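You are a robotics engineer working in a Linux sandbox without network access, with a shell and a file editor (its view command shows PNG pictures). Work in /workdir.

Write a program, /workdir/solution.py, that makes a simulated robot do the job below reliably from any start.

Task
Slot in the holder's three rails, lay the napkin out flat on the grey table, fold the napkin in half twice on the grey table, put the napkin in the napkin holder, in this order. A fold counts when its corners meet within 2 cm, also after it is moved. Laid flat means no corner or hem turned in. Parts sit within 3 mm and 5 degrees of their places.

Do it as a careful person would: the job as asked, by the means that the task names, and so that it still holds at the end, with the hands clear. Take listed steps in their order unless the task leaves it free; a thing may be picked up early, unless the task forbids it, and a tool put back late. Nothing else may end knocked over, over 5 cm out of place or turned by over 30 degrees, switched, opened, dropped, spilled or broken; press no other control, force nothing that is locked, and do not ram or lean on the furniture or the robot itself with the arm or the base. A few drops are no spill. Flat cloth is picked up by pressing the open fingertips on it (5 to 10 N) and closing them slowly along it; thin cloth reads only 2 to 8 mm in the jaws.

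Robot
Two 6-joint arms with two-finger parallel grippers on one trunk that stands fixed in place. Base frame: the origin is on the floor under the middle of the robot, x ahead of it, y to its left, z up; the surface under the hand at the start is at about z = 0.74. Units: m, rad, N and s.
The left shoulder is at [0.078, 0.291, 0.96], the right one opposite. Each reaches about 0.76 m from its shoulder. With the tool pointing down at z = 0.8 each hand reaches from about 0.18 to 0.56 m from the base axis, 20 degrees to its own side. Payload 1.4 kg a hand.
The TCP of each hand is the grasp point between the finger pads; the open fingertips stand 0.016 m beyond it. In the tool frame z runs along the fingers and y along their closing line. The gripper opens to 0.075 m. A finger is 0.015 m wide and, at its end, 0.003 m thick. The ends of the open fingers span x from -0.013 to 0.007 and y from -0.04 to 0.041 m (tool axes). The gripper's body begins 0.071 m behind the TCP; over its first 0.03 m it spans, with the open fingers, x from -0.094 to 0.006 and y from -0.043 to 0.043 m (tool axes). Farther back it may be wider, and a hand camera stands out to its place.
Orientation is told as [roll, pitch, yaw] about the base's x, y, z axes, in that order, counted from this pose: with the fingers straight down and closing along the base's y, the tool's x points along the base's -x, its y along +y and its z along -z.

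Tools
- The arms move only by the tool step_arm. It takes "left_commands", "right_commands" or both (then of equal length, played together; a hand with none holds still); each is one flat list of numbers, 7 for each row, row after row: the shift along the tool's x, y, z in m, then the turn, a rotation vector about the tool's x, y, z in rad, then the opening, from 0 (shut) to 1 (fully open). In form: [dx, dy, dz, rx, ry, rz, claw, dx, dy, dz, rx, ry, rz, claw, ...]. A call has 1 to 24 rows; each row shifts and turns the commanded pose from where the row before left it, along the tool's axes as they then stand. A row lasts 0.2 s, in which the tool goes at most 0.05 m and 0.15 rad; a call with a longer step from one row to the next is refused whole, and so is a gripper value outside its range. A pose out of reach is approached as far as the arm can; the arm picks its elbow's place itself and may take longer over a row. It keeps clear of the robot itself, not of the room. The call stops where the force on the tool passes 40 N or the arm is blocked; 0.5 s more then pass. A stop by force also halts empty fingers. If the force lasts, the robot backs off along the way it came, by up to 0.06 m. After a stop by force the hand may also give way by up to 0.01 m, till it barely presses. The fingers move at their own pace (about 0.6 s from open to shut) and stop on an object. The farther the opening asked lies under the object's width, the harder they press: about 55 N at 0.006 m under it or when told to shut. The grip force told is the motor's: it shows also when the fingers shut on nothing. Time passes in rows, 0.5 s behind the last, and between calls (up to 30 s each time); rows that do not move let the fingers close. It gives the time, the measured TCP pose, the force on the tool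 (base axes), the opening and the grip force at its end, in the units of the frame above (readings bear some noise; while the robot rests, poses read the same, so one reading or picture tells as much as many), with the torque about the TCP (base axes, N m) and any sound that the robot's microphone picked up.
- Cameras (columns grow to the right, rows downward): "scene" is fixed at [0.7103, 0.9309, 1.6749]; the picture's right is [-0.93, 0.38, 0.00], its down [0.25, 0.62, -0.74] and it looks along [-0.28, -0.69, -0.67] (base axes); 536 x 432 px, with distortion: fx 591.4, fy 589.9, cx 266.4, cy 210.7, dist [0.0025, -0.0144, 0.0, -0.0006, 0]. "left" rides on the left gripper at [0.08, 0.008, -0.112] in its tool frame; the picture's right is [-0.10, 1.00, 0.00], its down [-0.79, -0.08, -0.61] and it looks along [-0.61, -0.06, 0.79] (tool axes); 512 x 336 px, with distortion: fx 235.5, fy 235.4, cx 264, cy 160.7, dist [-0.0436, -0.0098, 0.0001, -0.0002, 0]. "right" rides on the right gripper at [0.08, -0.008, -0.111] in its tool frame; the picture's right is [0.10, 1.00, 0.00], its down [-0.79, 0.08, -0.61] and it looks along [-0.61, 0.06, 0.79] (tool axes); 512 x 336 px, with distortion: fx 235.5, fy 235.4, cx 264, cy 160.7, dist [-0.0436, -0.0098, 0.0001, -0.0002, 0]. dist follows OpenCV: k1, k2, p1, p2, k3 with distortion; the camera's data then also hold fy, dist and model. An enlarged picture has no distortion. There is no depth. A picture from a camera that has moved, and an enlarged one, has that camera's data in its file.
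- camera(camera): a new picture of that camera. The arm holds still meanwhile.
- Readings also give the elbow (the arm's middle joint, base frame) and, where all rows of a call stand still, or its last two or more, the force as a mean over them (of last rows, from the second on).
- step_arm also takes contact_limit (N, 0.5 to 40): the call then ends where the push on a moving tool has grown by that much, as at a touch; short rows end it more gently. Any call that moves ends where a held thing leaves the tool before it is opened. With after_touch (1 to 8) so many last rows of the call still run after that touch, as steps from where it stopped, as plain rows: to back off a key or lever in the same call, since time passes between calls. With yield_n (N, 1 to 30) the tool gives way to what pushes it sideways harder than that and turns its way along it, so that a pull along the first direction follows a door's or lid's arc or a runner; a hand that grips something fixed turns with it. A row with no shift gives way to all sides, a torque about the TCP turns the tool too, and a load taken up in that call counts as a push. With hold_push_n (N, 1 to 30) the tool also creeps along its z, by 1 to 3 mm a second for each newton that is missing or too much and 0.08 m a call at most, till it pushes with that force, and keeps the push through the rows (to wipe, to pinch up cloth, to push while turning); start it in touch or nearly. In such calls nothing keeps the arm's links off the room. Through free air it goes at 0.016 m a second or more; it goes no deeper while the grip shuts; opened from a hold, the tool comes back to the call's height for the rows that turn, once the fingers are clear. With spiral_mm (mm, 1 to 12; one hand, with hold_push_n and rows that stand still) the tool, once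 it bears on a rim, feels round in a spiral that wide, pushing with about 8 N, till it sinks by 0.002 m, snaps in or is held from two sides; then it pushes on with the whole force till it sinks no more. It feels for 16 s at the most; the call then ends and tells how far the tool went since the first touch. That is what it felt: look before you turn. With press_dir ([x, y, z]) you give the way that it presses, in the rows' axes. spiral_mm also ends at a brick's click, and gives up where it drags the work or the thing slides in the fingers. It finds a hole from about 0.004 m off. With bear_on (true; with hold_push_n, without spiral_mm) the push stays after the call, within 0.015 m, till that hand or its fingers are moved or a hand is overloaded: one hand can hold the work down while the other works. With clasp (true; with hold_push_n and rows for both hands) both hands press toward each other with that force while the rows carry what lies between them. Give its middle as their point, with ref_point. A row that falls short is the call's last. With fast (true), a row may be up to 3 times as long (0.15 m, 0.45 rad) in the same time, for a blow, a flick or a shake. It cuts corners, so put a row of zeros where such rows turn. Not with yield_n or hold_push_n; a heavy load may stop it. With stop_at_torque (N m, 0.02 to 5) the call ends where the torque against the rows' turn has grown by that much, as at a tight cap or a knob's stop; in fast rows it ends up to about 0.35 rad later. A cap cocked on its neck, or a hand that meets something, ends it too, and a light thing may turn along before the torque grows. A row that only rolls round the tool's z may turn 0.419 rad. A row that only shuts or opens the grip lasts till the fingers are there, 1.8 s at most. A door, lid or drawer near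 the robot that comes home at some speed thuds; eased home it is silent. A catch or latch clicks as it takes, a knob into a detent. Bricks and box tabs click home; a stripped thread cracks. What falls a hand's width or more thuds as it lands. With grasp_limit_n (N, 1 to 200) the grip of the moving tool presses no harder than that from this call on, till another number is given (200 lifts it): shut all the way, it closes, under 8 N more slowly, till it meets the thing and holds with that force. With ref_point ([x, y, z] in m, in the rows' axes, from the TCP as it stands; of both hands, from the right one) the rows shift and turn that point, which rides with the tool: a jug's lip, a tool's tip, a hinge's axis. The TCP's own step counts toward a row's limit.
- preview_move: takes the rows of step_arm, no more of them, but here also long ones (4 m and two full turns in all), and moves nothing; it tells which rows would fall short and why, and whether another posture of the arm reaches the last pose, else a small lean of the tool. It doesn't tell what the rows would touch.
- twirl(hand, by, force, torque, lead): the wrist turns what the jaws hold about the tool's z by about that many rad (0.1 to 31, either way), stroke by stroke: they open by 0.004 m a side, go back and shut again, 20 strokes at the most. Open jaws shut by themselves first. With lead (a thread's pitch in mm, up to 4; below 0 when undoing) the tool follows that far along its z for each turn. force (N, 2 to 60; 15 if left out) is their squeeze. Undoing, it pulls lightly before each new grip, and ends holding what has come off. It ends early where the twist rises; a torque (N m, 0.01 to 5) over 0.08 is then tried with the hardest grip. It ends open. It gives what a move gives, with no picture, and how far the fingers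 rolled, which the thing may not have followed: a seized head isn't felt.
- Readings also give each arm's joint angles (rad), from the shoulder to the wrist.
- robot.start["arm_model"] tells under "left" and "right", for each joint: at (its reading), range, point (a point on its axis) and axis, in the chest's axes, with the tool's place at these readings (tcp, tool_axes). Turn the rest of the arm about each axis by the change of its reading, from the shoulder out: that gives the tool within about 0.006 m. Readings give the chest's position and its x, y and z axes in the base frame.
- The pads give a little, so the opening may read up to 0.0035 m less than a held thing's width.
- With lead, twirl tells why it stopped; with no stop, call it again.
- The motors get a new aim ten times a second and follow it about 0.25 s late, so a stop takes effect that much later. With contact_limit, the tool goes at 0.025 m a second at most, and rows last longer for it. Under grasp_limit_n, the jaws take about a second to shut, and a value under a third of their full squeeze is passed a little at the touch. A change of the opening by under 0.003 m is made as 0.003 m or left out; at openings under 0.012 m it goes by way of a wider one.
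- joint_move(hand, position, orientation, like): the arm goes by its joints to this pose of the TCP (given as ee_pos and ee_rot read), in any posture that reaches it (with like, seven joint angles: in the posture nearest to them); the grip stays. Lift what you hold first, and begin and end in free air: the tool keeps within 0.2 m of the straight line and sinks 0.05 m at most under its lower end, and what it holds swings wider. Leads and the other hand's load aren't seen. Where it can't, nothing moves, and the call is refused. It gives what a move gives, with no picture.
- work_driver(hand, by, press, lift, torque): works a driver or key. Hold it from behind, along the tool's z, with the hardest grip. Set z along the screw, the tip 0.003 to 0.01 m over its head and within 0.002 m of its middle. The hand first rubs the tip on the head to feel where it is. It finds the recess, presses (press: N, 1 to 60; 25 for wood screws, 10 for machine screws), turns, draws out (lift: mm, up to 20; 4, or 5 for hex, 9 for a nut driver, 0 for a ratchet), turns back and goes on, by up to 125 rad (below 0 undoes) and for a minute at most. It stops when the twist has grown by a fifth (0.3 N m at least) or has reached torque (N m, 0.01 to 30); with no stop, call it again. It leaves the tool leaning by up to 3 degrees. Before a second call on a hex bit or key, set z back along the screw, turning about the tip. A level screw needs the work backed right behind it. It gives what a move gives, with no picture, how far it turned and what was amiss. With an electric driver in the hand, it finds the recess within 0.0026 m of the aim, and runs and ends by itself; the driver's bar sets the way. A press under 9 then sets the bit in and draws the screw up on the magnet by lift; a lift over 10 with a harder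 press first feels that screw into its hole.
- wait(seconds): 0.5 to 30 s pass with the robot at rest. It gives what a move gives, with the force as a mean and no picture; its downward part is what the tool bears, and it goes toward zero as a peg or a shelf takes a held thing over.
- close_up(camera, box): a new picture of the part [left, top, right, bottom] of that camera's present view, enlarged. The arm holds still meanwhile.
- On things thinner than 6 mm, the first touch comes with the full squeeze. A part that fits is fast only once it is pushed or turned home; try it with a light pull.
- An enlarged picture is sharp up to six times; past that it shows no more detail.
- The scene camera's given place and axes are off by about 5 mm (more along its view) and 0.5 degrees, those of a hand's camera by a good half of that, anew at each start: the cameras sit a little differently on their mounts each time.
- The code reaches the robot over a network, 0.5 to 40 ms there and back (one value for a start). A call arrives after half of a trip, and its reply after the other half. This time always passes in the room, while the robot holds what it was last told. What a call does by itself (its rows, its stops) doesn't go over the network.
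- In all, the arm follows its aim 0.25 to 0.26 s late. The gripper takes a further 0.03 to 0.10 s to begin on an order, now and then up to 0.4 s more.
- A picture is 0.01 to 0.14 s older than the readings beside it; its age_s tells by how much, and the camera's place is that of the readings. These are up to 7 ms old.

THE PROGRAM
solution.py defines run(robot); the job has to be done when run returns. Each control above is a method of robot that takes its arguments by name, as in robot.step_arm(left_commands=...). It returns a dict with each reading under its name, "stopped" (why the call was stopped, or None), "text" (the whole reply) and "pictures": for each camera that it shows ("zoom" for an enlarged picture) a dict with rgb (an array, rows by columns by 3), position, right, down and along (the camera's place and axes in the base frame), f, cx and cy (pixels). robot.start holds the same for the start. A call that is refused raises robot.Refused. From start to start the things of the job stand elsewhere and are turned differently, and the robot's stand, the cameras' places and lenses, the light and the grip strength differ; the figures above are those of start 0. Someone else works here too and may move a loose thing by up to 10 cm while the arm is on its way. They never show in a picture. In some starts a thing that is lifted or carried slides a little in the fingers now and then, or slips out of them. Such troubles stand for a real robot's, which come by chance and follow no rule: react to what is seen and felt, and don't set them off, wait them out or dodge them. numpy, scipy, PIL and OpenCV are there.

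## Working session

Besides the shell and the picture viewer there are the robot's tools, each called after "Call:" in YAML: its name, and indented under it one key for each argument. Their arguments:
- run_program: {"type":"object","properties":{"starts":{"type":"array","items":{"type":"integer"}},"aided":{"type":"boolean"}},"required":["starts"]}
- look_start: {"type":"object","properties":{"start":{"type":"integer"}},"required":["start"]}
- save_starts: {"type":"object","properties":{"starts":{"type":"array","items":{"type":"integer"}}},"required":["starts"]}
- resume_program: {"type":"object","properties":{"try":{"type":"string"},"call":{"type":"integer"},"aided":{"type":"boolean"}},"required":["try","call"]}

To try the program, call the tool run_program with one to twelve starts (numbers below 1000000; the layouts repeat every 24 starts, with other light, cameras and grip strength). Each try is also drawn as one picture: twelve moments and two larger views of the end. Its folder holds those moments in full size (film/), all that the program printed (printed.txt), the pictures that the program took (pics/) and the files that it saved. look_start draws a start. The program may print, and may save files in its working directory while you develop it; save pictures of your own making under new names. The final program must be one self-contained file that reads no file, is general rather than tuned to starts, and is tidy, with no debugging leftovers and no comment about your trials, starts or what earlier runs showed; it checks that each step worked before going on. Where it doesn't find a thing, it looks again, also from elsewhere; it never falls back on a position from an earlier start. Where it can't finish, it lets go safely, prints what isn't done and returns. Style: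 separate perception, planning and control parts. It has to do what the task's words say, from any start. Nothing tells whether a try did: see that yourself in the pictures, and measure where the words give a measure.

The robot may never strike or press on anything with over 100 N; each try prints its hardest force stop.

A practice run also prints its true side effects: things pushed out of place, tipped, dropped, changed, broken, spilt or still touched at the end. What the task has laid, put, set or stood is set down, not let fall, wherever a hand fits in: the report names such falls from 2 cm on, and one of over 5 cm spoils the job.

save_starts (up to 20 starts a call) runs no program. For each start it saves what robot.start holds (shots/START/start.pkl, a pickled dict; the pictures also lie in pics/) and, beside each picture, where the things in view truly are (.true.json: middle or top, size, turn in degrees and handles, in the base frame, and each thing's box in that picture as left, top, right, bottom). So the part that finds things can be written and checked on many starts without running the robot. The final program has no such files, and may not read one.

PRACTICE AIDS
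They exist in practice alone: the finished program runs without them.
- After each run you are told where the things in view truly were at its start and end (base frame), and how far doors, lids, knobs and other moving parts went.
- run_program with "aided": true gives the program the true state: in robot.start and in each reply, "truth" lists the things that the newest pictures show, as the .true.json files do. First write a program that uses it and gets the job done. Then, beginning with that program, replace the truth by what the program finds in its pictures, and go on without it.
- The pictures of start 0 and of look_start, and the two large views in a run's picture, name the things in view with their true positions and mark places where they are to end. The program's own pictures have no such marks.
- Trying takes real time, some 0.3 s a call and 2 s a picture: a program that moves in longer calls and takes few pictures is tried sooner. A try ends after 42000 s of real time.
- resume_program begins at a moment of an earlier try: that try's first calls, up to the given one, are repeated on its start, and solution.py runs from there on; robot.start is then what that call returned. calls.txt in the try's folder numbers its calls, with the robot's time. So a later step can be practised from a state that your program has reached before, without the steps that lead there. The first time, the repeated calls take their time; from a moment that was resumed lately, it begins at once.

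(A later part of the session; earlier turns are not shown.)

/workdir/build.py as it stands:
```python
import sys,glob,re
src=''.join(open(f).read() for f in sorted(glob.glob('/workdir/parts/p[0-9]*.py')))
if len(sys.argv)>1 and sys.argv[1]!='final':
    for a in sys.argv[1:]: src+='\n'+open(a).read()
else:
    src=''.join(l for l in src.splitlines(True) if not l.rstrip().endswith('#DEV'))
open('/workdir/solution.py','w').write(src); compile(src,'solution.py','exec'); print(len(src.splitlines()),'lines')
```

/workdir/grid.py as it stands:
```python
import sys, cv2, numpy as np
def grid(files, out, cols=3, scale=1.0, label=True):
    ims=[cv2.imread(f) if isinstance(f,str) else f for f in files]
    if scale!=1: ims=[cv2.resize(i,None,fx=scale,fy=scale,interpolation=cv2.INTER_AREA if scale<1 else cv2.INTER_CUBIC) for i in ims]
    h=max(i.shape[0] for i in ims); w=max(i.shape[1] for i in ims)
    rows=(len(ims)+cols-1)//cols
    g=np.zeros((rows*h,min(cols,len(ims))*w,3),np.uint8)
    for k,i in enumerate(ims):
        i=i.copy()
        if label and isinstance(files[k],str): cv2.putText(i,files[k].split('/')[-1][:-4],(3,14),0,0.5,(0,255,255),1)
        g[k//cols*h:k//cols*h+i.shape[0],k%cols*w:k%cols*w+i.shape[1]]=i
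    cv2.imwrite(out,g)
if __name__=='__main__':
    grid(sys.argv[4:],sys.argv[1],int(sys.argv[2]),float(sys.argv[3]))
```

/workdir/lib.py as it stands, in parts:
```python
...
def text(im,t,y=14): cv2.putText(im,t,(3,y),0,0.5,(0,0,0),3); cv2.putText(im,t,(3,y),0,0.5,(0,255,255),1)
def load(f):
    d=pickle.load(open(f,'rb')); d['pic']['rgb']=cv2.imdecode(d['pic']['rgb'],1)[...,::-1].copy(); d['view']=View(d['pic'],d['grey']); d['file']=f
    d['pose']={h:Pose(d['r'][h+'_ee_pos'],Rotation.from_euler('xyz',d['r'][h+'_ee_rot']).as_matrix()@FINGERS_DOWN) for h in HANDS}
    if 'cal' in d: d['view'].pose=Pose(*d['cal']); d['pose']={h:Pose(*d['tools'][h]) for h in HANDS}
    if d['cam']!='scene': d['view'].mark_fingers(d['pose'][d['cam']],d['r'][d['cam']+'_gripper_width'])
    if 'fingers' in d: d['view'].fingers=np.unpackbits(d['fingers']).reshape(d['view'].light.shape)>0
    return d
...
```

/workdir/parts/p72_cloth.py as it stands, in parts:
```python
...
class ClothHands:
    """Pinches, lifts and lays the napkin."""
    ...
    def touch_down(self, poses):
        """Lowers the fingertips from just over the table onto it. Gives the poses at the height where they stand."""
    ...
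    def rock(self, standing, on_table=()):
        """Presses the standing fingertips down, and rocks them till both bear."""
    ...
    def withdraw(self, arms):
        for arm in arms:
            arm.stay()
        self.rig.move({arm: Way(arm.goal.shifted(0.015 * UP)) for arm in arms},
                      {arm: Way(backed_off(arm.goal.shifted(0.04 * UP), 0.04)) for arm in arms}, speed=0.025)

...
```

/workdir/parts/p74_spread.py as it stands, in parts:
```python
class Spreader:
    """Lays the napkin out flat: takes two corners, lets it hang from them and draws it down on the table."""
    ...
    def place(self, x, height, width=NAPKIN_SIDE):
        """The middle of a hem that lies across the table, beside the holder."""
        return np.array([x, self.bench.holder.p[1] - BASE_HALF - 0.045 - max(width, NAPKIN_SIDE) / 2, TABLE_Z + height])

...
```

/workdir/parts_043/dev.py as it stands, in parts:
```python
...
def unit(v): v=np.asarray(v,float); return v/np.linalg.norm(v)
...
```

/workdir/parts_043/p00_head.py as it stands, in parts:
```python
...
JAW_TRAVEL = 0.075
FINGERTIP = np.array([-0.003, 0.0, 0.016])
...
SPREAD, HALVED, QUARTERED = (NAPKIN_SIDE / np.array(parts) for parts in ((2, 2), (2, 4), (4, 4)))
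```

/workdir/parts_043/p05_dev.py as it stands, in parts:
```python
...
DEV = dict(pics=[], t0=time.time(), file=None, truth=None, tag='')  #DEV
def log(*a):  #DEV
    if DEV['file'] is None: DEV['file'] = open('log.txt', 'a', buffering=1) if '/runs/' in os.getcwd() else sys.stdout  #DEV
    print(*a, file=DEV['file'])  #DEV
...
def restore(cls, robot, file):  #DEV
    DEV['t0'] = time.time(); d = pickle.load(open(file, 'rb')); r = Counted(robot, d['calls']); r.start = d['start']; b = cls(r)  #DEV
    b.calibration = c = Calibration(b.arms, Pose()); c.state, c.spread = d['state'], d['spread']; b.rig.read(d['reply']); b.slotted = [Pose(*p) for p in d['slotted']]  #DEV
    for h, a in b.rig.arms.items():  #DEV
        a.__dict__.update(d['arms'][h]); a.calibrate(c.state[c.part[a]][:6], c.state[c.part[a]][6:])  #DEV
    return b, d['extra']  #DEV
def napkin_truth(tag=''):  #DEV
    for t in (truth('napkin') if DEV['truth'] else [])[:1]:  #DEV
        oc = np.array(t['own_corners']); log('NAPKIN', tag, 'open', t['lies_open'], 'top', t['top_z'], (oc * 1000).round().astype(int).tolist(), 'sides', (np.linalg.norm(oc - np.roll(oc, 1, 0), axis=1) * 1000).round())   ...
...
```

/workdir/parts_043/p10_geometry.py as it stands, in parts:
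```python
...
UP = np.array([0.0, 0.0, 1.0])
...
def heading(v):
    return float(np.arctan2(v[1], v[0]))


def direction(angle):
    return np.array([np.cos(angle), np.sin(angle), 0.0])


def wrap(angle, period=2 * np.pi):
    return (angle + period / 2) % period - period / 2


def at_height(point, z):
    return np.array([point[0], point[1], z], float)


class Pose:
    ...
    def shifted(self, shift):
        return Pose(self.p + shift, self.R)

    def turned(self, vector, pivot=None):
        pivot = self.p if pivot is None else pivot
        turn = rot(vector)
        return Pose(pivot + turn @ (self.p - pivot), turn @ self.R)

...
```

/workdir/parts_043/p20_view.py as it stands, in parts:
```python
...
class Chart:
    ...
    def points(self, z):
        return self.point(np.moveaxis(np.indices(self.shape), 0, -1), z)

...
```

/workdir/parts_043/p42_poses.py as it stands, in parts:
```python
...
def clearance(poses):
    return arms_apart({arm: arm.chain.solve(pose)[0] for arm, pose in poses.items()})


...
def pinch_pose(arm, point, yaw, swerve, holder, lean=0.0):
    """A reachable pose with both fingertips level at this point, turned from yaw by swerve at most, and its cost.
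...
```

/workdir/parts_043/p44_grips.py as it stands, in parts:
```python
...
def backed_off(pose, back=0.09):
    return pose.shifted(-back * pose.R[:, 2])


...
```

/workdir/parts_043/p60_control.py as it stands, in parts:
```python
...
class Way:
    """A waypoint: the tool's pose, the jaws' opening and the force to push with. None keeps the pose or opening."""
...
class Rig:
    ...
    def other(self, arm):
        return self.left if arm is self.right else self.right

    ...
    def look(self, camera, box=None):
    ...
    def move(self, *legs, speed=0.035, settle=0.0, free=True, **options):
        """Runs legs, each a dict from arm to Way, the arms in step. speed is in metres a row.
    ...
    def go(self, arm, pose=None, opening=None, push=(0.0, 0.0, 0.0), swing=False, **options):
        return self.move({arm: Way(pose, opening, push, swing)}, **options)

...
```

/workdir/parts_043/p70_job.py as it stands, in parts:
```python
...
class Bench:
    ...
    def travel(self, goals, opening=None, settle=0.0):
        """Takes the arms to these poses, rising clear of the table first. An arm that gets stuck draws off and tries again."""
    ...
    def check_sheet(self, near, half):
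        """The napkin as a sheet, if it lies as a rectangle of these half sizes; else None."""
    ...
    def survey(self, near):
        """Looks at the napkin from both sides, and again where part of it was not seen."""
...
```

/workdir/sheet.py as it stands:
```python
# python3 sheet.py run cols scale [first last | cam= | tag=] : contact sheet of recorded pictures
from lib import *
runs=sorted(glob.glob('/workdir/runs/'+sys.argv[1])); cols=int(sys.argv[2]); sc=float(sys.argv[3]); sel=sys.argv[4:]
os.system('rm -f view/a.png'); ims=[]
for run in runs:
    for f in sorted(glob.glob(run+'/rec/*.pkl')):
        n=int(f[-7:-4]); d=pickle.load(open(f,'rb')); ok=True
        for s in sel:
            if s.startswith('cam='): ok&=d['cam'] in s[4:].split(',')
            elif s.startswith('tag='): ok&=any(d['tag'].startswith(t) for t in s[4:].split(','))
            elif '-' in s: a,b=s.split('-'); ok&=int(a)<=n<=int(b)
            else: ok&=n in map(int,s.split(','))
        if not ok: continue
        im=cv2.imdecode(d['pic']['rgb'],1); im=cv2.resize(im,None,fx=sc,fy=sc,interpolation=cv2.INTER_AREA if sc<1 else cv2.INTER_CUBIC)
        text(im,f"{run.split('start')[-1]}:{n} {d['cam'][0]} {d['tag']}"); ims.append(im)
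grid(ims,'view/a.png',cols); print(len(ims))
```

View /workdir/view/a.png

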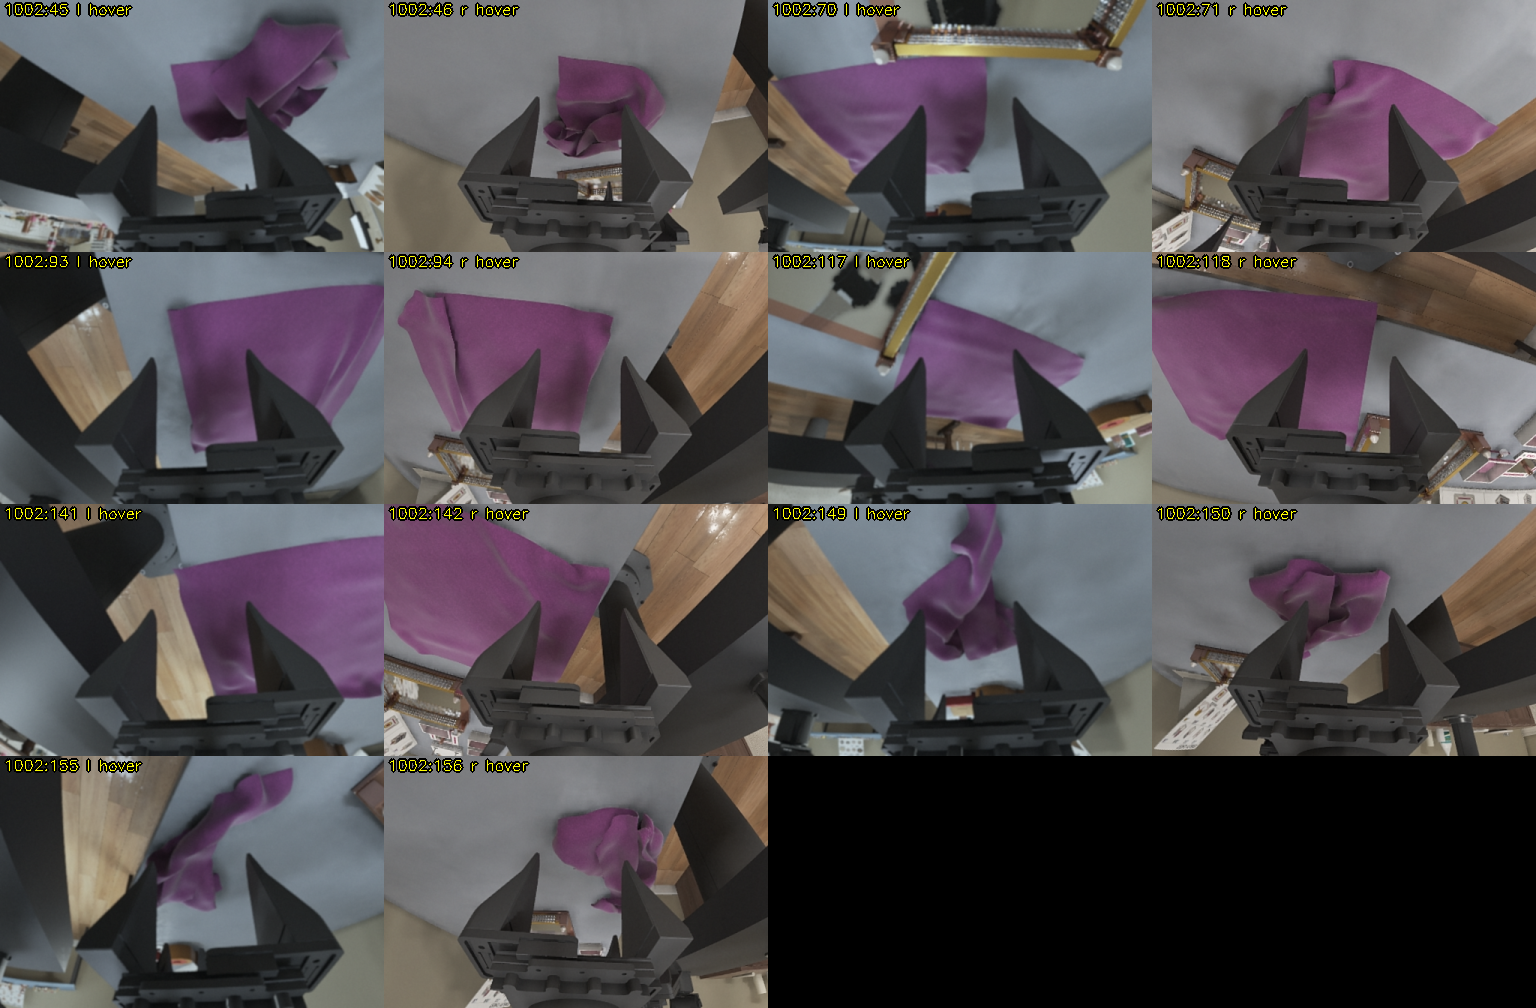

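```bash
cd /workdir; cp exp.py exp_full.py; grep -h "NAPKIN check\|CHECKP" runs/044_start92/log.txt | cut -c1-200 | tail -6; grep -h "NAPKIN check\|CHECKP" runs/044_start40/log.txt | cut -c1-200 | tail -4; cat > exp.py <<'EOF'
def stroke(b, arm, edge, out, mode, tilt=0.0, inset=0.05, o0=0.012):
    h=ClothHands(b); rig=b.rig
    pose=pinch_pose(arm, edge-(inset+o0/2)*out, -arm.side*np.pi/2+wrap(heading(out),np.pi), .3, b.holder)[0]
    if pose is None: return log('no pose')
    sg=np.sign(pose.R[:,1]@out); out=at_height(sg*pose.R[:,1],0.)
    b.travel({arm:backed_off(pose,.06)},JAW_TRAVEL); DEV['tag']='before'; rig.look(arm.name)
    rig.go(arm,pose.shifted(.015*UP),o0,speed=.02,settle=.002); st=h.touch_down({arm:pose}); h.rock(st); DEV['tag']='pressed'; rig.look(arm.name)
    g=arm.goal; g=g.turned(tilt*np.cross(out,UP), g@FINGERTIP)
    for part in (.5,1.):
        d=part*(JAW_TRAVEL-o0)
        rig.go(arm,g.shifted(mode*d/2*out+tilt*d/2*UP),o0+d,-7*UP,speed=.006,free=False); DEV['tag']=f'm{mode} t{tilt}'; rig.look(arm.name)
    h.withdraw([arm]); DEV['tag']='after'; rig.look(arm.name); napkin_truth(f'after {mode} {tilt}')
def run(robot):
    b,_=restore(Bench,robot,'/workdir/runs/044_start40/ck_round_CALL.pkl'); DEV['limit']=600; sp=Spreader(b); rig=b.rig
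    try:
        for arm,sense,mode,tilt in ((rig.right,-1,1,0.),(rig.left,-1,-1,.04),(rig.right,1,1,.04),(rig.left,1,-1,0.)):
            DEV['tag']='survey'; n=b.survey(sp.place(.44,0)); napkin_truth('before'); out=sense*direction(0.)
            c=n.points[(n.points@unit(out+arm.side*sp.ACROSS)).argmax()]; y=c[1]-.025*arm.side; P=n.points[abs(n.points[:,1]-y)<.004]
            stroke(b,arm,P[(P@out).argmax()],out,mode,tilt,.06 if sense<0 else .045)
        b.check_sheet(sp.place(.44,0),SPREAD)
    except Exception:
        import traceback; log('ERROR',traceback.format_exc())
EOF
```

```text
NAPKIN check1 open 0.87 top 0.768 [[596, 13, 741], [631, -299, 742], [316, -297, 748], [332, 38, 741]] sides [265. 314. 315. 335.]
CHECKPOINT round_407 call 407
NAPKIN check1 open 0.94 top 0.767 [[535, 25, 741], [566, -291, 745], [234, -305, 742], [237, 25, 741]] sides [298. 318. 332. 330.]
CHECKPOINT round_467 call 467
NAPKIN check1 open 0.89 top 0.758 [[566, 22, 741], [618, -292, 743], [291, -302, 744], [301, 35, 742]] sides [265. 318. 327. 337.]
CHECKPOINT round_525 call 525
NAPKIN check1 open 0.83 top 0.765 [[320, -10, 741], [622, -15, 741], [579, -303, 743], [361, -339, 742]] sides [332. 302. 291. 221.]
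CHECKPOINT round_323 call 323
NAPKIN check1 open 0.75 top 0.758 [[288, 27, 741], [464, 28, 741], [447, -302, 741], [248, -297, 741]] sides [326. 176. 330. 199.]
CHECKPOINT round_368 call 368
```

```bash
cd /workdir; sed -i 's/CALL/368/' exp.py; python build.py exp.py
```

```text
2379 lines
```

Call:
resume_program:
  try: "044_start40"
  call: 368
  aided: true

```text
start 40: the program ran to its end; ended at 573 s after 69 calls; force stops 0; side effects: none; picture: runs/045_start40/film.png
truly, at the start (base frame, m): rhinestone rail middle [0.233, 0.21, 0.752], turned -84.0 degrees; rhinestone rail middle [0.288, 0.223, 0.752], turned -90.0 degrees; rhinestone rail middle [0.325, 0.177, 0.752], turned -93.0 degrees; napkin middle [0.432, -0.159, 0.753], its own corners [[0.449, -0.101, 0.741], [0.521, -0.107, 0.751], [0.525, -0.273, 0.741], [0.31, -0.131, 0.741]], 36% lying open; grey table top [0.545, -0.07, 0.74], turned -90.0 degrees; napkin holder top [0.49, 0.205, 0.748], turned -90.0 degrees; napkin holder middle [0.49, 0.205, 0.766], turned -90.0 degrees; little drawer middle [0.449, 0.415, 0.755], turned -90.0 degrees; little drawer middle [0.294, 0.455, 0.755], turned -90.0 degrees
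truly, at the end (base frame, m): rhinestone rail middle [0.489, 0.091, 0.76], turned 0.0 degrees; rhinestone rail middle [0.488, 0.321, 0.76], turned 0.0 degrees; rhinestone rail middle [0.605, 0.207, 0.76], turned -90.0 degrees; napkin middle [0.337, -0.145, 0.744], its own corners [[0.327, 0.022, 0.741], [0.416, 0.003, 0.741], [0.401, -0.322, 0.741], [0.21, -0.281, 0.741]], 67% lying open; grey table top [0.545, -0.07, 0.74], turned -90.0 degrees; napkin holder top [0.489, 0.206, 0.748], turned -90.0 degrees; little drawer middle [0.294, 0.455, 0.755], turned -90.0 degrees; little drawer middle [0.294, 0.58, 0.755], turned -90.0 degrees; little drawer middle [0.449, 0.415, 0.755], turned -90.0 degrees; red tape gun middle [0.399, -0.576, 0.769], turned 10.0 degrees; napkin holder middle [0.489, 0.206, 0.766], turned -90.0 degrees; brown carton left bottom flap middle [0.308, -0.765, 0.748], turned to 0.0 degrees (shut 90.0, open 0.0); brown carton left wall middle [0.395, -0.765, 0.748], turned to 2.0 degrees (shut 90.0, open 0.0); brown carton front bottom flap middle [0.304, -0.79, 0.742], turned to 0.0 degrees (shut 90.0, open 0.0); brown carton middle [0.395, -0.79, 0.742], turned -90.0 degrees; brown carton left top flap middle [0.482, -0.765, 0.748], turned to 0.0 degrees (shut 90.0, open 0.0)
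truly, parts that move: brown carton left bottom flap turns from 90 (shut) to 0 (open) degrees: 0 at the start, 0 to 0 on the way, 0 at the end; brown carton left wall turns from 90 (shut) to 0 (open) degrees: 2 at the start, 2 to 2 on the way, 2 at the end; brown carton front bottom flap turns from 90 (shut) to 0 (open) degrees: 0 at the start, 0 to 0 on the way, 0 at the end; brown carton left top flap turns from 90 (shut) to 0 (open) degrees: 0 at the start, 0 to 0 on the way, 0 at the end
```

```bash
cd /workdir; grep -h "NAPKIN\|no pose\|ERROR" runs/045_start40/log.txt | cut -c1-200; python sheet.py 045_start40 5 0.6 tag=before,pressed,m,after | tail -1
```

```text
NAPKIN before open 0.75 top 0.758 [[288, 27, 741], [464, 28, 741], [447, -302, 741], [248, -297, 741]] sides [326. 176. 330. 199.]
NAPKIN after 1 0.0 open 0.74 top 0.76 [[291, 25, 741], [460, -5, 741], [391, -327, 741], [201, -294, 743]] sides [331. 172. 329. 193.]
NAPKIN before open 0.74 top 0.76 [[291, 25, 741], [460, -5, 741], [391, -327, 741], [201, -294, 743]] sides [331. 172. 329. 193.]
NAPKIN after -1 0.04 open 0.71 top 0.77 [[333, 23, 741], [458, -4, 741], [390, -326, 741], [198, -277, 742]] sides [329. 128. 329. 198.]
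NAPKIN before open 0.71 top 0.77 [[333, 23, 741], [458, -4, 741], [390, -326, 741], [198, -277, 742]] sides [329. 128. 329. 198.]
NAPKIN after 1 0.04 open 0.72 top 0.769 [[331, 22, 741], [458, -4, 741], [397, -327, 741], [210, -281, 741]] sides [326. 130. 329. 193.]
NAPKIN before open 0.72 top 0.769 [[331, 22, 741], [458, -4, 741], [397, -327, 741], [210, -281, 741]] sides [326. 130. 329. 193.]
NAPKIN after -1 0.0 open 0.67 top 0.771 [[327, 22, 741], [416, 3, 741], [401, -322, 741], [210, -281, 741]] sides [325.  91. 325. 195.]
NAPKIN check1 open 0.67 top 0.771 [[327, 22, 741], [416, 3, 741], [401, -322, 741], [210, -281, 741]] sides [325.  91. 325. 195.]
20
```

View /workdir/view/a.png

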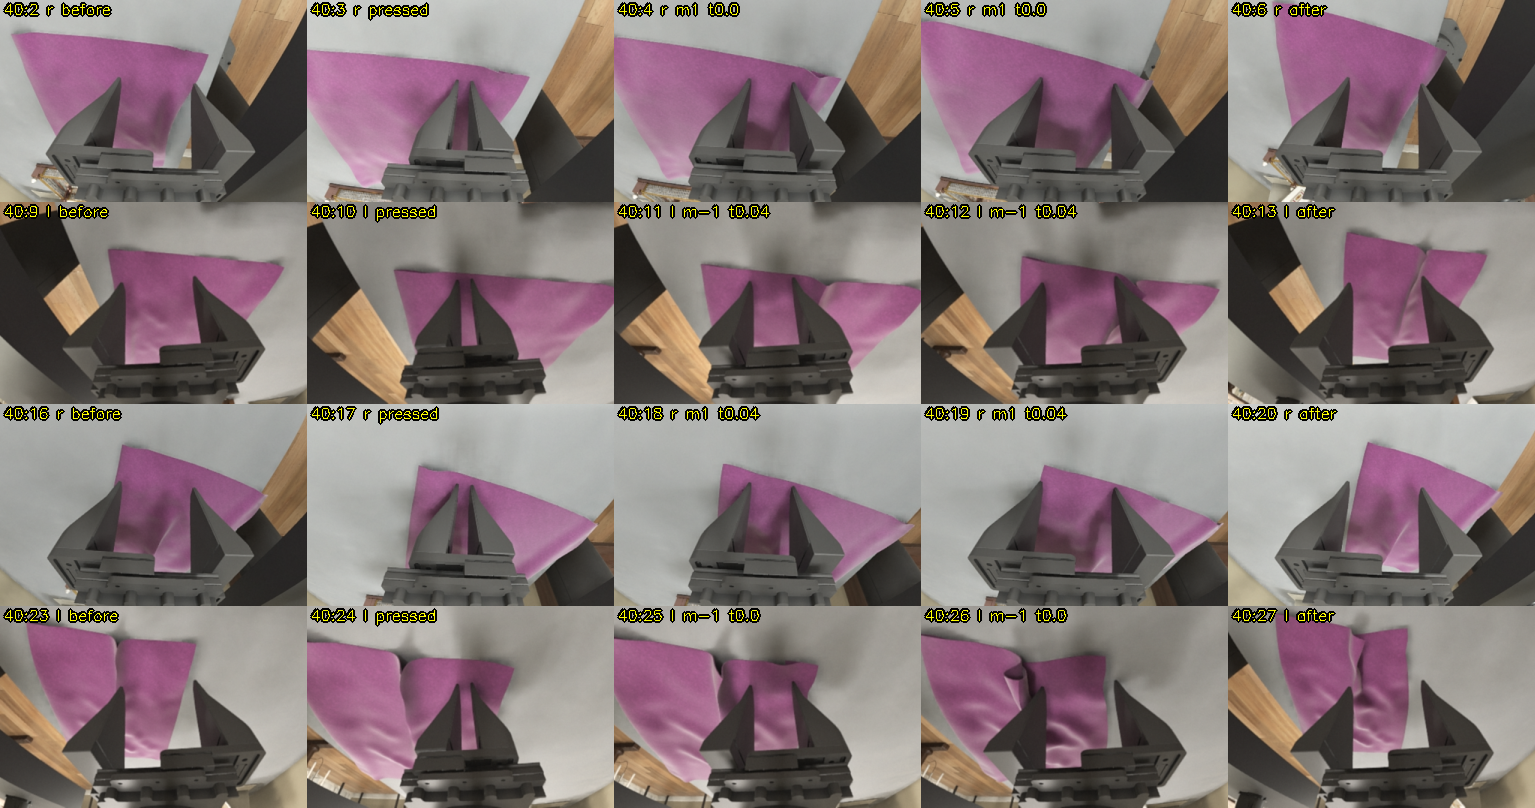

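```bash
cd /workdir; cat > /tmp/v.py <<'EOF'
from lib import *
ims=[]
for run,ks in (('044_start40',[5,6]),('044_start92',[4,6]),('044_start1002',[2,3]),('044_start45',[5]),('044_start50',[5]),('044_start67',[5])):
    fs=[f for f in sorted(glob.glob(f'runs/{run}/rec/*.pkl')) if pickle.load(open(f,'rb'))['tag']=='z-hang']
    for k in ks:
        d=pickle.load(open(fs[k],'rb')); im=cv2.imdecode(d['pic']['rgb'],1); v=load(fs[k])['view']
        T=[t for t in d['truth'] if t['name']=='napkin']
        if T: print(run,k,(np.array(T[0]['own_corners'])*1000).round().tolist())
        text(im,f'{run} {k}'); ims.append(im)
grid(ims,'view/a.png',3)
EOF
PYTHONPATH=. python /tmp/v.py
```

```text
Traceback (most recent call last):
  File "/tmp/v.py", line 1, in <module>
    from lib import *
  File "/workdir/lib.py", line 3, in <module>
    exec(compile(src,'all_parts','exec'))
    ~~~~^^^^^^^^^^^^^^^^^^^^^^^^^^^^^^^^^
  File "all_parts", line 5, in <module>
    np.set_printoptions(precision=4, suppress=True, linewidth=170)
    ^^^^^^^^^^
ModuleNotFoundError: No module named 'cv2'
```

View /workdir/view/a.png

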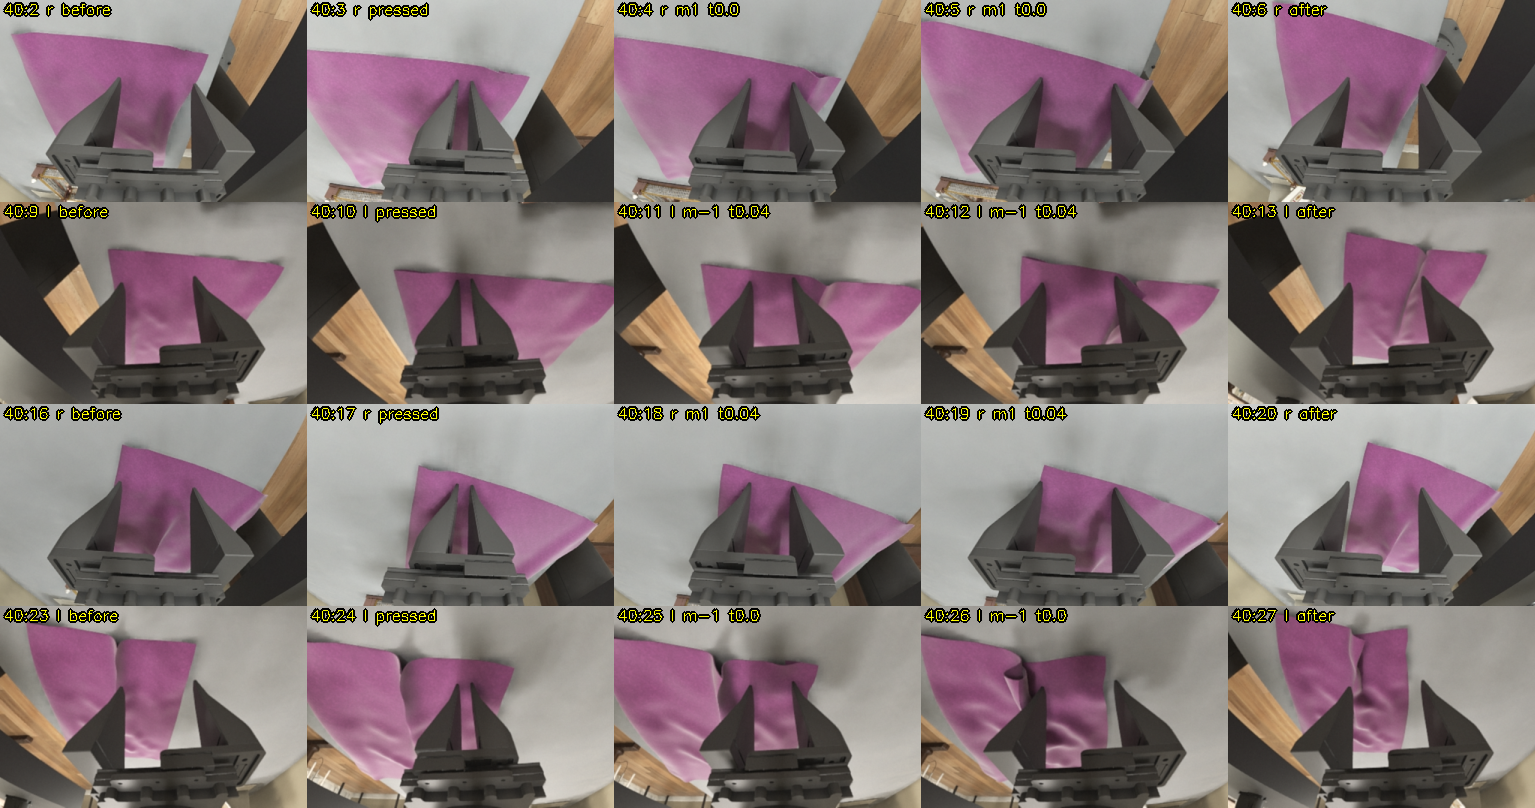

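```bash
cd /workdir; cp /tmp/v.py v.py; python v.py
```

```text
044_start40 5 [[565.0, 27.0, 1047.0], [554.0, 34.0, 817.0], [556.0, -290.0, 820.0], [552.0, -296.0, 1050.0]]
044_start40 6 [[282.0, 28.0, 840.0], [284.0, 9.0, 1045.0], [267.0, -305.0, 1035.0], [269.0, -294.0, 833.0]]
044_start92 4 [[547.0, 49.0, 798.0], [566.0, -281.0, 769.0], [557.0, -303.0, 1043.0], [540.0, 27.0, 1054.0]]
044_start92 6 [[539.0, 38.0, 800.0], [559.0, -293.0, 789.0], [547.0, -297.0, 1040.0], [540.0, 33.0, 1056.0]]
044_start1002 2 [[573.0, 62.0, 822.0], [536.0, -252.0, 802.0], [543.0, -295.0, 1048.0], [552.0, 29.0, 1046.0]]
044_start1002 3 [[530.0, 19.0, 1047.0], [526.0, -14.0, 793.0], [529.0, -276.0, 778.0], [510.0, -276.0, 1030.0]]
044_start45 5 [[270.0, -19.0, 1045.0], [297.0, -73.0, 779.0], [269.0, -377.0, 791.0], [269.0, -351.0, 1057.0]]
044_start50 5 [[565.0, 29.0, 1079.0], [548.0, -292.0, 1051.0], [552.0, -267.0, 791.0], [562.0, 62.0, 823.0]]
044_start67 5 [[579.0, -30.0, 810.0], [550.0, -15.0, 1053.0], [529.0, -234.0, 1070.0], [574.0, -192.0, 837.0]]
```

View /workdir/view/a.png

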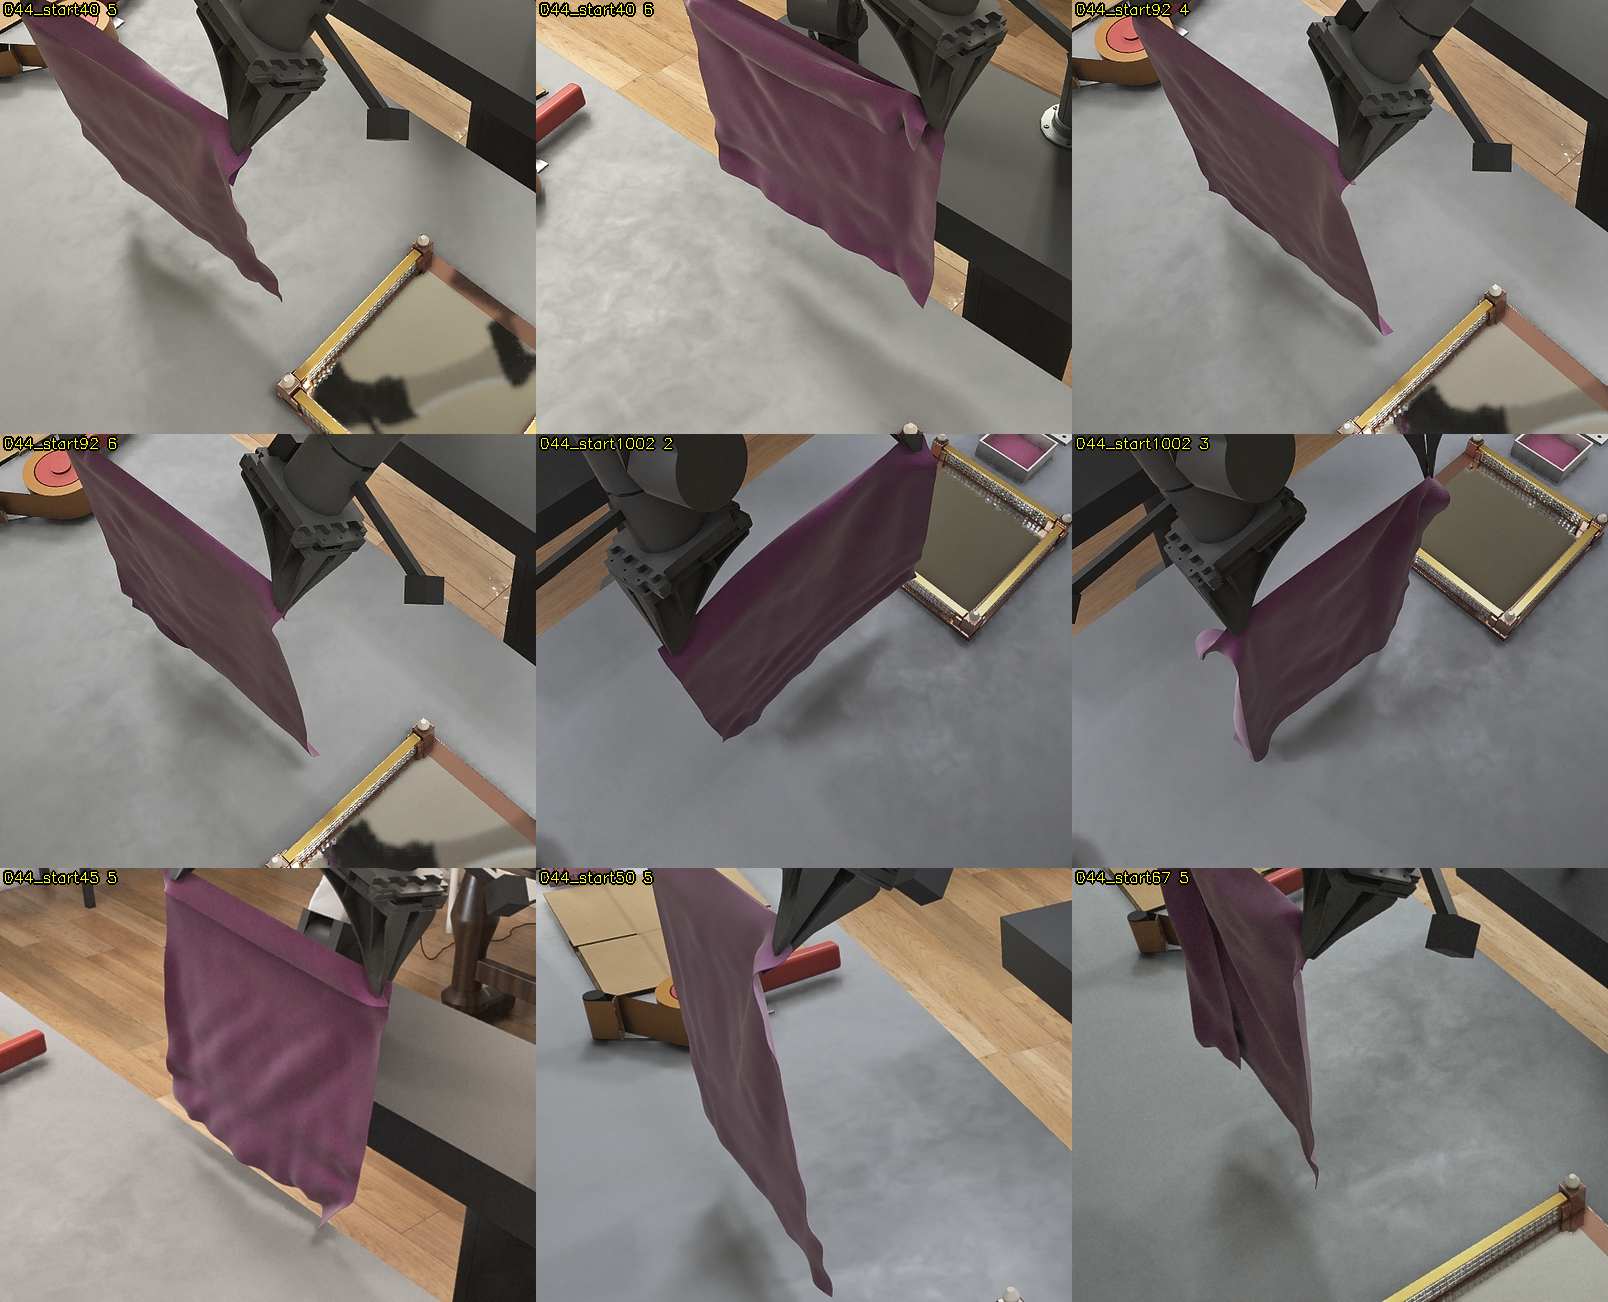

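```bash
cd /workdir; cat > exp.py <<'EOF'
def rub(b, arm, edge, out, force, inset, length):
    h=ClothHands(b); rig=b.rig; other=rig.other(arm)
    pose=pinch_pose(arm, edge-inset*out, -arm.side*np.pi/2, .3, b.holder)[0]
    pin=pinch_pose(other, edge-.17*out-np.array([0,.19*arm.side,0]), -other.side*np.pi/2, .6, b.holder,.3)[0]
    if pose is None or pin is None: return log('no pose')
    P={arm:pose,other:pin}; log('gap',clearance(P)); way=unit(unit(edge-pin@FINGERTIP)+out)
    b.travel({a:backed_off(p,.06) for a,p in P.items()},JAW_TRAVEL); DEV['tag']='before'; rig.look(arm.name)
    rig.move({a:Way(p.shifted(.015*UP),.003) for a,p in P.items()},speed=.02,settle=.002); st=h.touch_down(P)
    rig.move({arm:Way(st[arm],push=-force*UP),other:Way(st[other],push=-22*UP)},free=False); DEV['tag']='pressed'; rig.look(arm.name); napkin_truth('pressed')
    for part in (.5,1.):
        rig.go(arm,st[arm].shifted(part*length*way),None,force*(.6*way-UP),speed=.006,free=False); DEV['tag']=f'm{force}'; rig.look(arm.name); napkin_truth('m')
    h.withdraw(P); DEV['tag']='after'; rig.look(arm.name); napkin_truth(f'after {force}')
def run(robot):
    b,_=restore(Bench,robot,'/workdir/runs/044_start40/ck_round_368.pkl'); DEV['limit']=600; sp=Spreader(b); rig=b.rig
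    try:
        for arm,sense,force in ((rig.right,1,8),(rig.left,1,3),(rig.right,-1,5),(rig.left,-1,10)):
            DEV['tag']='survey'; n=b.survey(sp.place(.44,0)); napkin_truth('before'); out=sense*direction(0.)
            c=n.points[(n.points@unit(out+arm.side*sp.ACROSS)).argmax()]; y=c[1]-.03*arm.side; P=n.points[abs(n.points[:,1]-y)<.004]
            rub(b,arm,P[(P@out).argmax()],out,force,.035 if sense<0 else .018,.06)
        b.check_sheet(sp.place(.44,0),SPREAD)
    except Exception:
        import traceback; log('ERROR',traceback.format_exc())
EOF
python build.py exp.py
```

```text
2379 lines
```

Call:
resume_program:
  try: "044_start40"
  call: 368
  aided: true

```text
start 40: the program ran to its end; ended at 580 s after 73 calls; force stops 0; side effects: none; picture: runs/046_start40/film.png
truly, at the start (base frame, m): rhinestone rail middle [0.233, 0.21, 0.752], turned -84.0 degrees; rhinestone rail middle [0.288, 0.223, 0.752], turned -90.0 degrees; rhinestone rail middle [0.325, 0.177, 0.752], turned -93.0 degrees; napkin middle [0.432, -0.159, 0.753], its own corners [[0.449, -0.101, 0.741], [0.521, -0.107, 0.751], [0.525, -0.273, 0.741], [0.31, -0.131, 0.741]], 36% lying open; grey table top [0.545, -0.07, 0.74], turned -90.0 degrees; napkin holder top [0.49, 0.205, 0.748], turned -90.0 degrees; napkin holder middle [0.49, 0.205, 0.766], turned -90.0 degrees; little drawer middle [0.449, 0.415, 0.755], turned -90.0 degrees; little drawer middle [0.294, 0.455, 0.755], turned -90.0 degrees
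truly, at the end (base frame, m): rhinestone rail middle [0.489, 0.091, 0.76], turned 0.0 degrees; rhinestone rail middle [0.488, 0.321, 0.76], turned 0.0 degrees; rhinestone rail middle [0.605, 0.207, 0.76], turned -90.0 degrees; napkin middle [0.345, -0.137, 0.743], its own corners [[0.258, 0.028, 0.744], [0.447, 0.015, 0.741], [0.434, -0.307, 0.741], [0.248, -0.286, 0.741]], 69% lying open; grey table top [0.545, -0.07, 0.74], turned -90.0 degrees; napkin holder top [0.489, 0.206, 0.748], turned -90.0 degrees; little drawer middle [0.294, 0.455, 0.755], turned -90.0 degrees; little drawer middle [0.294, 0.58, 0.755], turned -90.0 degrees; little drawer middle [0.449, 0.415, 0.755], turned -90.0 degrees; red tape gun middle [0.399, -0.576, 0.769], turned 10.0 degrees; napkin holder middle [0.489, 0.206, 0.766], turned -90.0 degrees; brown carton left bottom flap middle [0.308, -0.765, 0.748], turned to 0.0 degrees (shut 90.0, open 0.0); brown carton left wall middle [0.395, -0.765, 0.748], turned to 2.0 degrees (shut 90.0, open 0.0); brown carton front bottom flap middle [0.304, -0.79, 0.742], turned to 0.0 degrees (shut 90.0, open 0.0); brown carton middle [0.395, -0.79, 0.742], turned -90.0 degrees; brown carton left top flap middle [0.482, -0.765, 0.748], turned to 0.0 degrees (shut 90.0, open 0.0)
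truly, parts that move: brown carton left bottom flap turns from 90 (shut) to 0 (open) degrees: 0 at the start, 0 to 0 on the way, 0 at the end; brown carton left wall turns from 90 (shut) to 0 (open) degrees: 2 at the start, 2 to 2 on the way, 2 at the end; brown carton front bottom flap turns from 90 (shut) to 0 (open) degrees: 0 at the start, 0 to 0 on the way, 0 at the end; brown carton left top flap turns from 90 (shut) to 0 (open) degrees: 0 at the start, 0 to 0 on the way, 0 at the end
```

```bash
cd /workdir; grep -h "NAPKIN\|no pose\|ERROR\|TEXT\|gap" runs/046_start40/log.txt | cut -c1-200; python sheet.py 046_start40 5 0.6 tag=before,pressed,m,after | tail -1
```

```text
NAPKIN before open 0.75 top 0.758 [[288, 27, 741], [464, 28, 741], [447, -302, 741], [248, -297, 741]] sides [326. 176. 330. 199.]
gap 0.08174226029877868
NAPKIN pressed open 0.75 top 0.759 [[289, 27, 741], [464, 28, 741], [448, -302, 740], [248, -297, 741]] sides [327. 175. 330. 200.]
NAPKIN m open 0.7 top 0.761 [[292, 22, 742], [465, 15, 741], [493, -315, 740], [294, -303, 741]] sides [325. 173. 331. 199.]
NAPKIN m open 0.67 top 0.763 [[292, 20, 742], [464, 6, 741], [510, -316, 740], [315, -301, 741]] sides [322. 173. 325. 196.]
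NAPKIN after 8 open 0.68 top 0.762 [[288, 24, 741], [455, 29, 741], [464, -293, 741], [303, -298, 741]] sides [322. 167. 322. 161.]
NAPKIN before open 0.68 top 0.762 [[288, 24, 741], [455, 29, 741], [464, -293, 741], [303, -298, 741]] sides [322. 167. 322. 161.]
gap 0.08787735158514687
NAPKIN pressed open 0.68 top 0.762 [[288, 24, 741], [456, 29, 741], [464, -293, 741], [303, -298, 741]] sides [322. 168. 322. 161.]
NAPKIN m open 0.75 top 0.757 [[311, 36, 744], [492, 39, 741], [474, -293, 741], [292, -291, 741]] sides [328. 181. 332. 182.]
NAPKIN m open 0.74 top 0.756 [[319, 39, 742], [518, 46, 741], [480, -284, 742], [289, -287, 741]] sides [327. 199. 332. 191.]
NAPKIN after 3 open 0.71 top 0.757 [[316, 29, 744], [494, 25, 741], [473, -296, 741], [284, -293, 741]] sides [324. 178. 322. 189.]
NAPKIN before open 0.71 top 0.757 [[316, 29, 744], [494, 25, 741], [473, -296, 741], [284, -293, 741]] sides [324. 178. 322. 189.]
gap 0.06919613783488607
NAPKIN pressed open 0.71 top 0.757 [[316, 29, 744], [494, 25, 741], [473, -296, 741], [284, -294, 740]] sides [325. 178. 322. 189.]
NAPKIN m open 0.74 top 0.757 [[313, 20, 744], [497, 16, 741], [449, -313, 741], [250, -307, 740]] sides [333. 184. 332. 199.]
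    TEXT right hand out of reach, approached as far as the arm can: row 6 (row 6: the arm would meet the robot's body; short by 0.003 m and 0.0 rad)
NAPKIN m open 0.73 top 0.757 [[311, 13, 744], [495, 11, 741], [431, -313, 741], [239, -312, 740]] sides [333. 184. 330. 192.]
NAPKIN after 5 open 0.71 top 0.757 [[315, 20, 744], [496, 12, 741], [432, -312, 741], [251, -296, 741]] sides [322. 181. 330. 182.]
NAPKIN before open 0.71 top 0.757 [[315, 20, 744], [496, 12, 741], [432, -312, 741], [251, -296, 741]] sides [322. 181. 330. 182.]
gap 0.05916166819099516
NAPKIN pressed open 0.71 top 0.756 [[316, 21, 740], [496, 12, 741], [432, -311, 741], [251, -296, 741]] sides [324. 180. 329. 182.]
NAPKIN m open 0.73 top 0.757 [[275, 42, 740], [455, 17, 741], [434, -308, 741], [250, -285, 741]] sides [328. 182. 326. 185.]
NAPKIN m open 0.69 top 0.757 [[256, 45, 740], [448, 15, 741], [429, -303, 741], [250, -277, 741]] sides [322. 194. 319. 181.]
NAPKIN after 10 open 0.69 top 0.758 [[258, 28, 744], [447, 15, 741], [434, -307, 741], [248, -286, 741]] sides [314. 189. 322. 187.]
NAPKIN check1 open 0.69 top 0.758 [[258, 28, 744], [447, 15, 741], [434, -307, 741], [248, -286, 741]] sides [314. 189. 322. 187.]
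20
```

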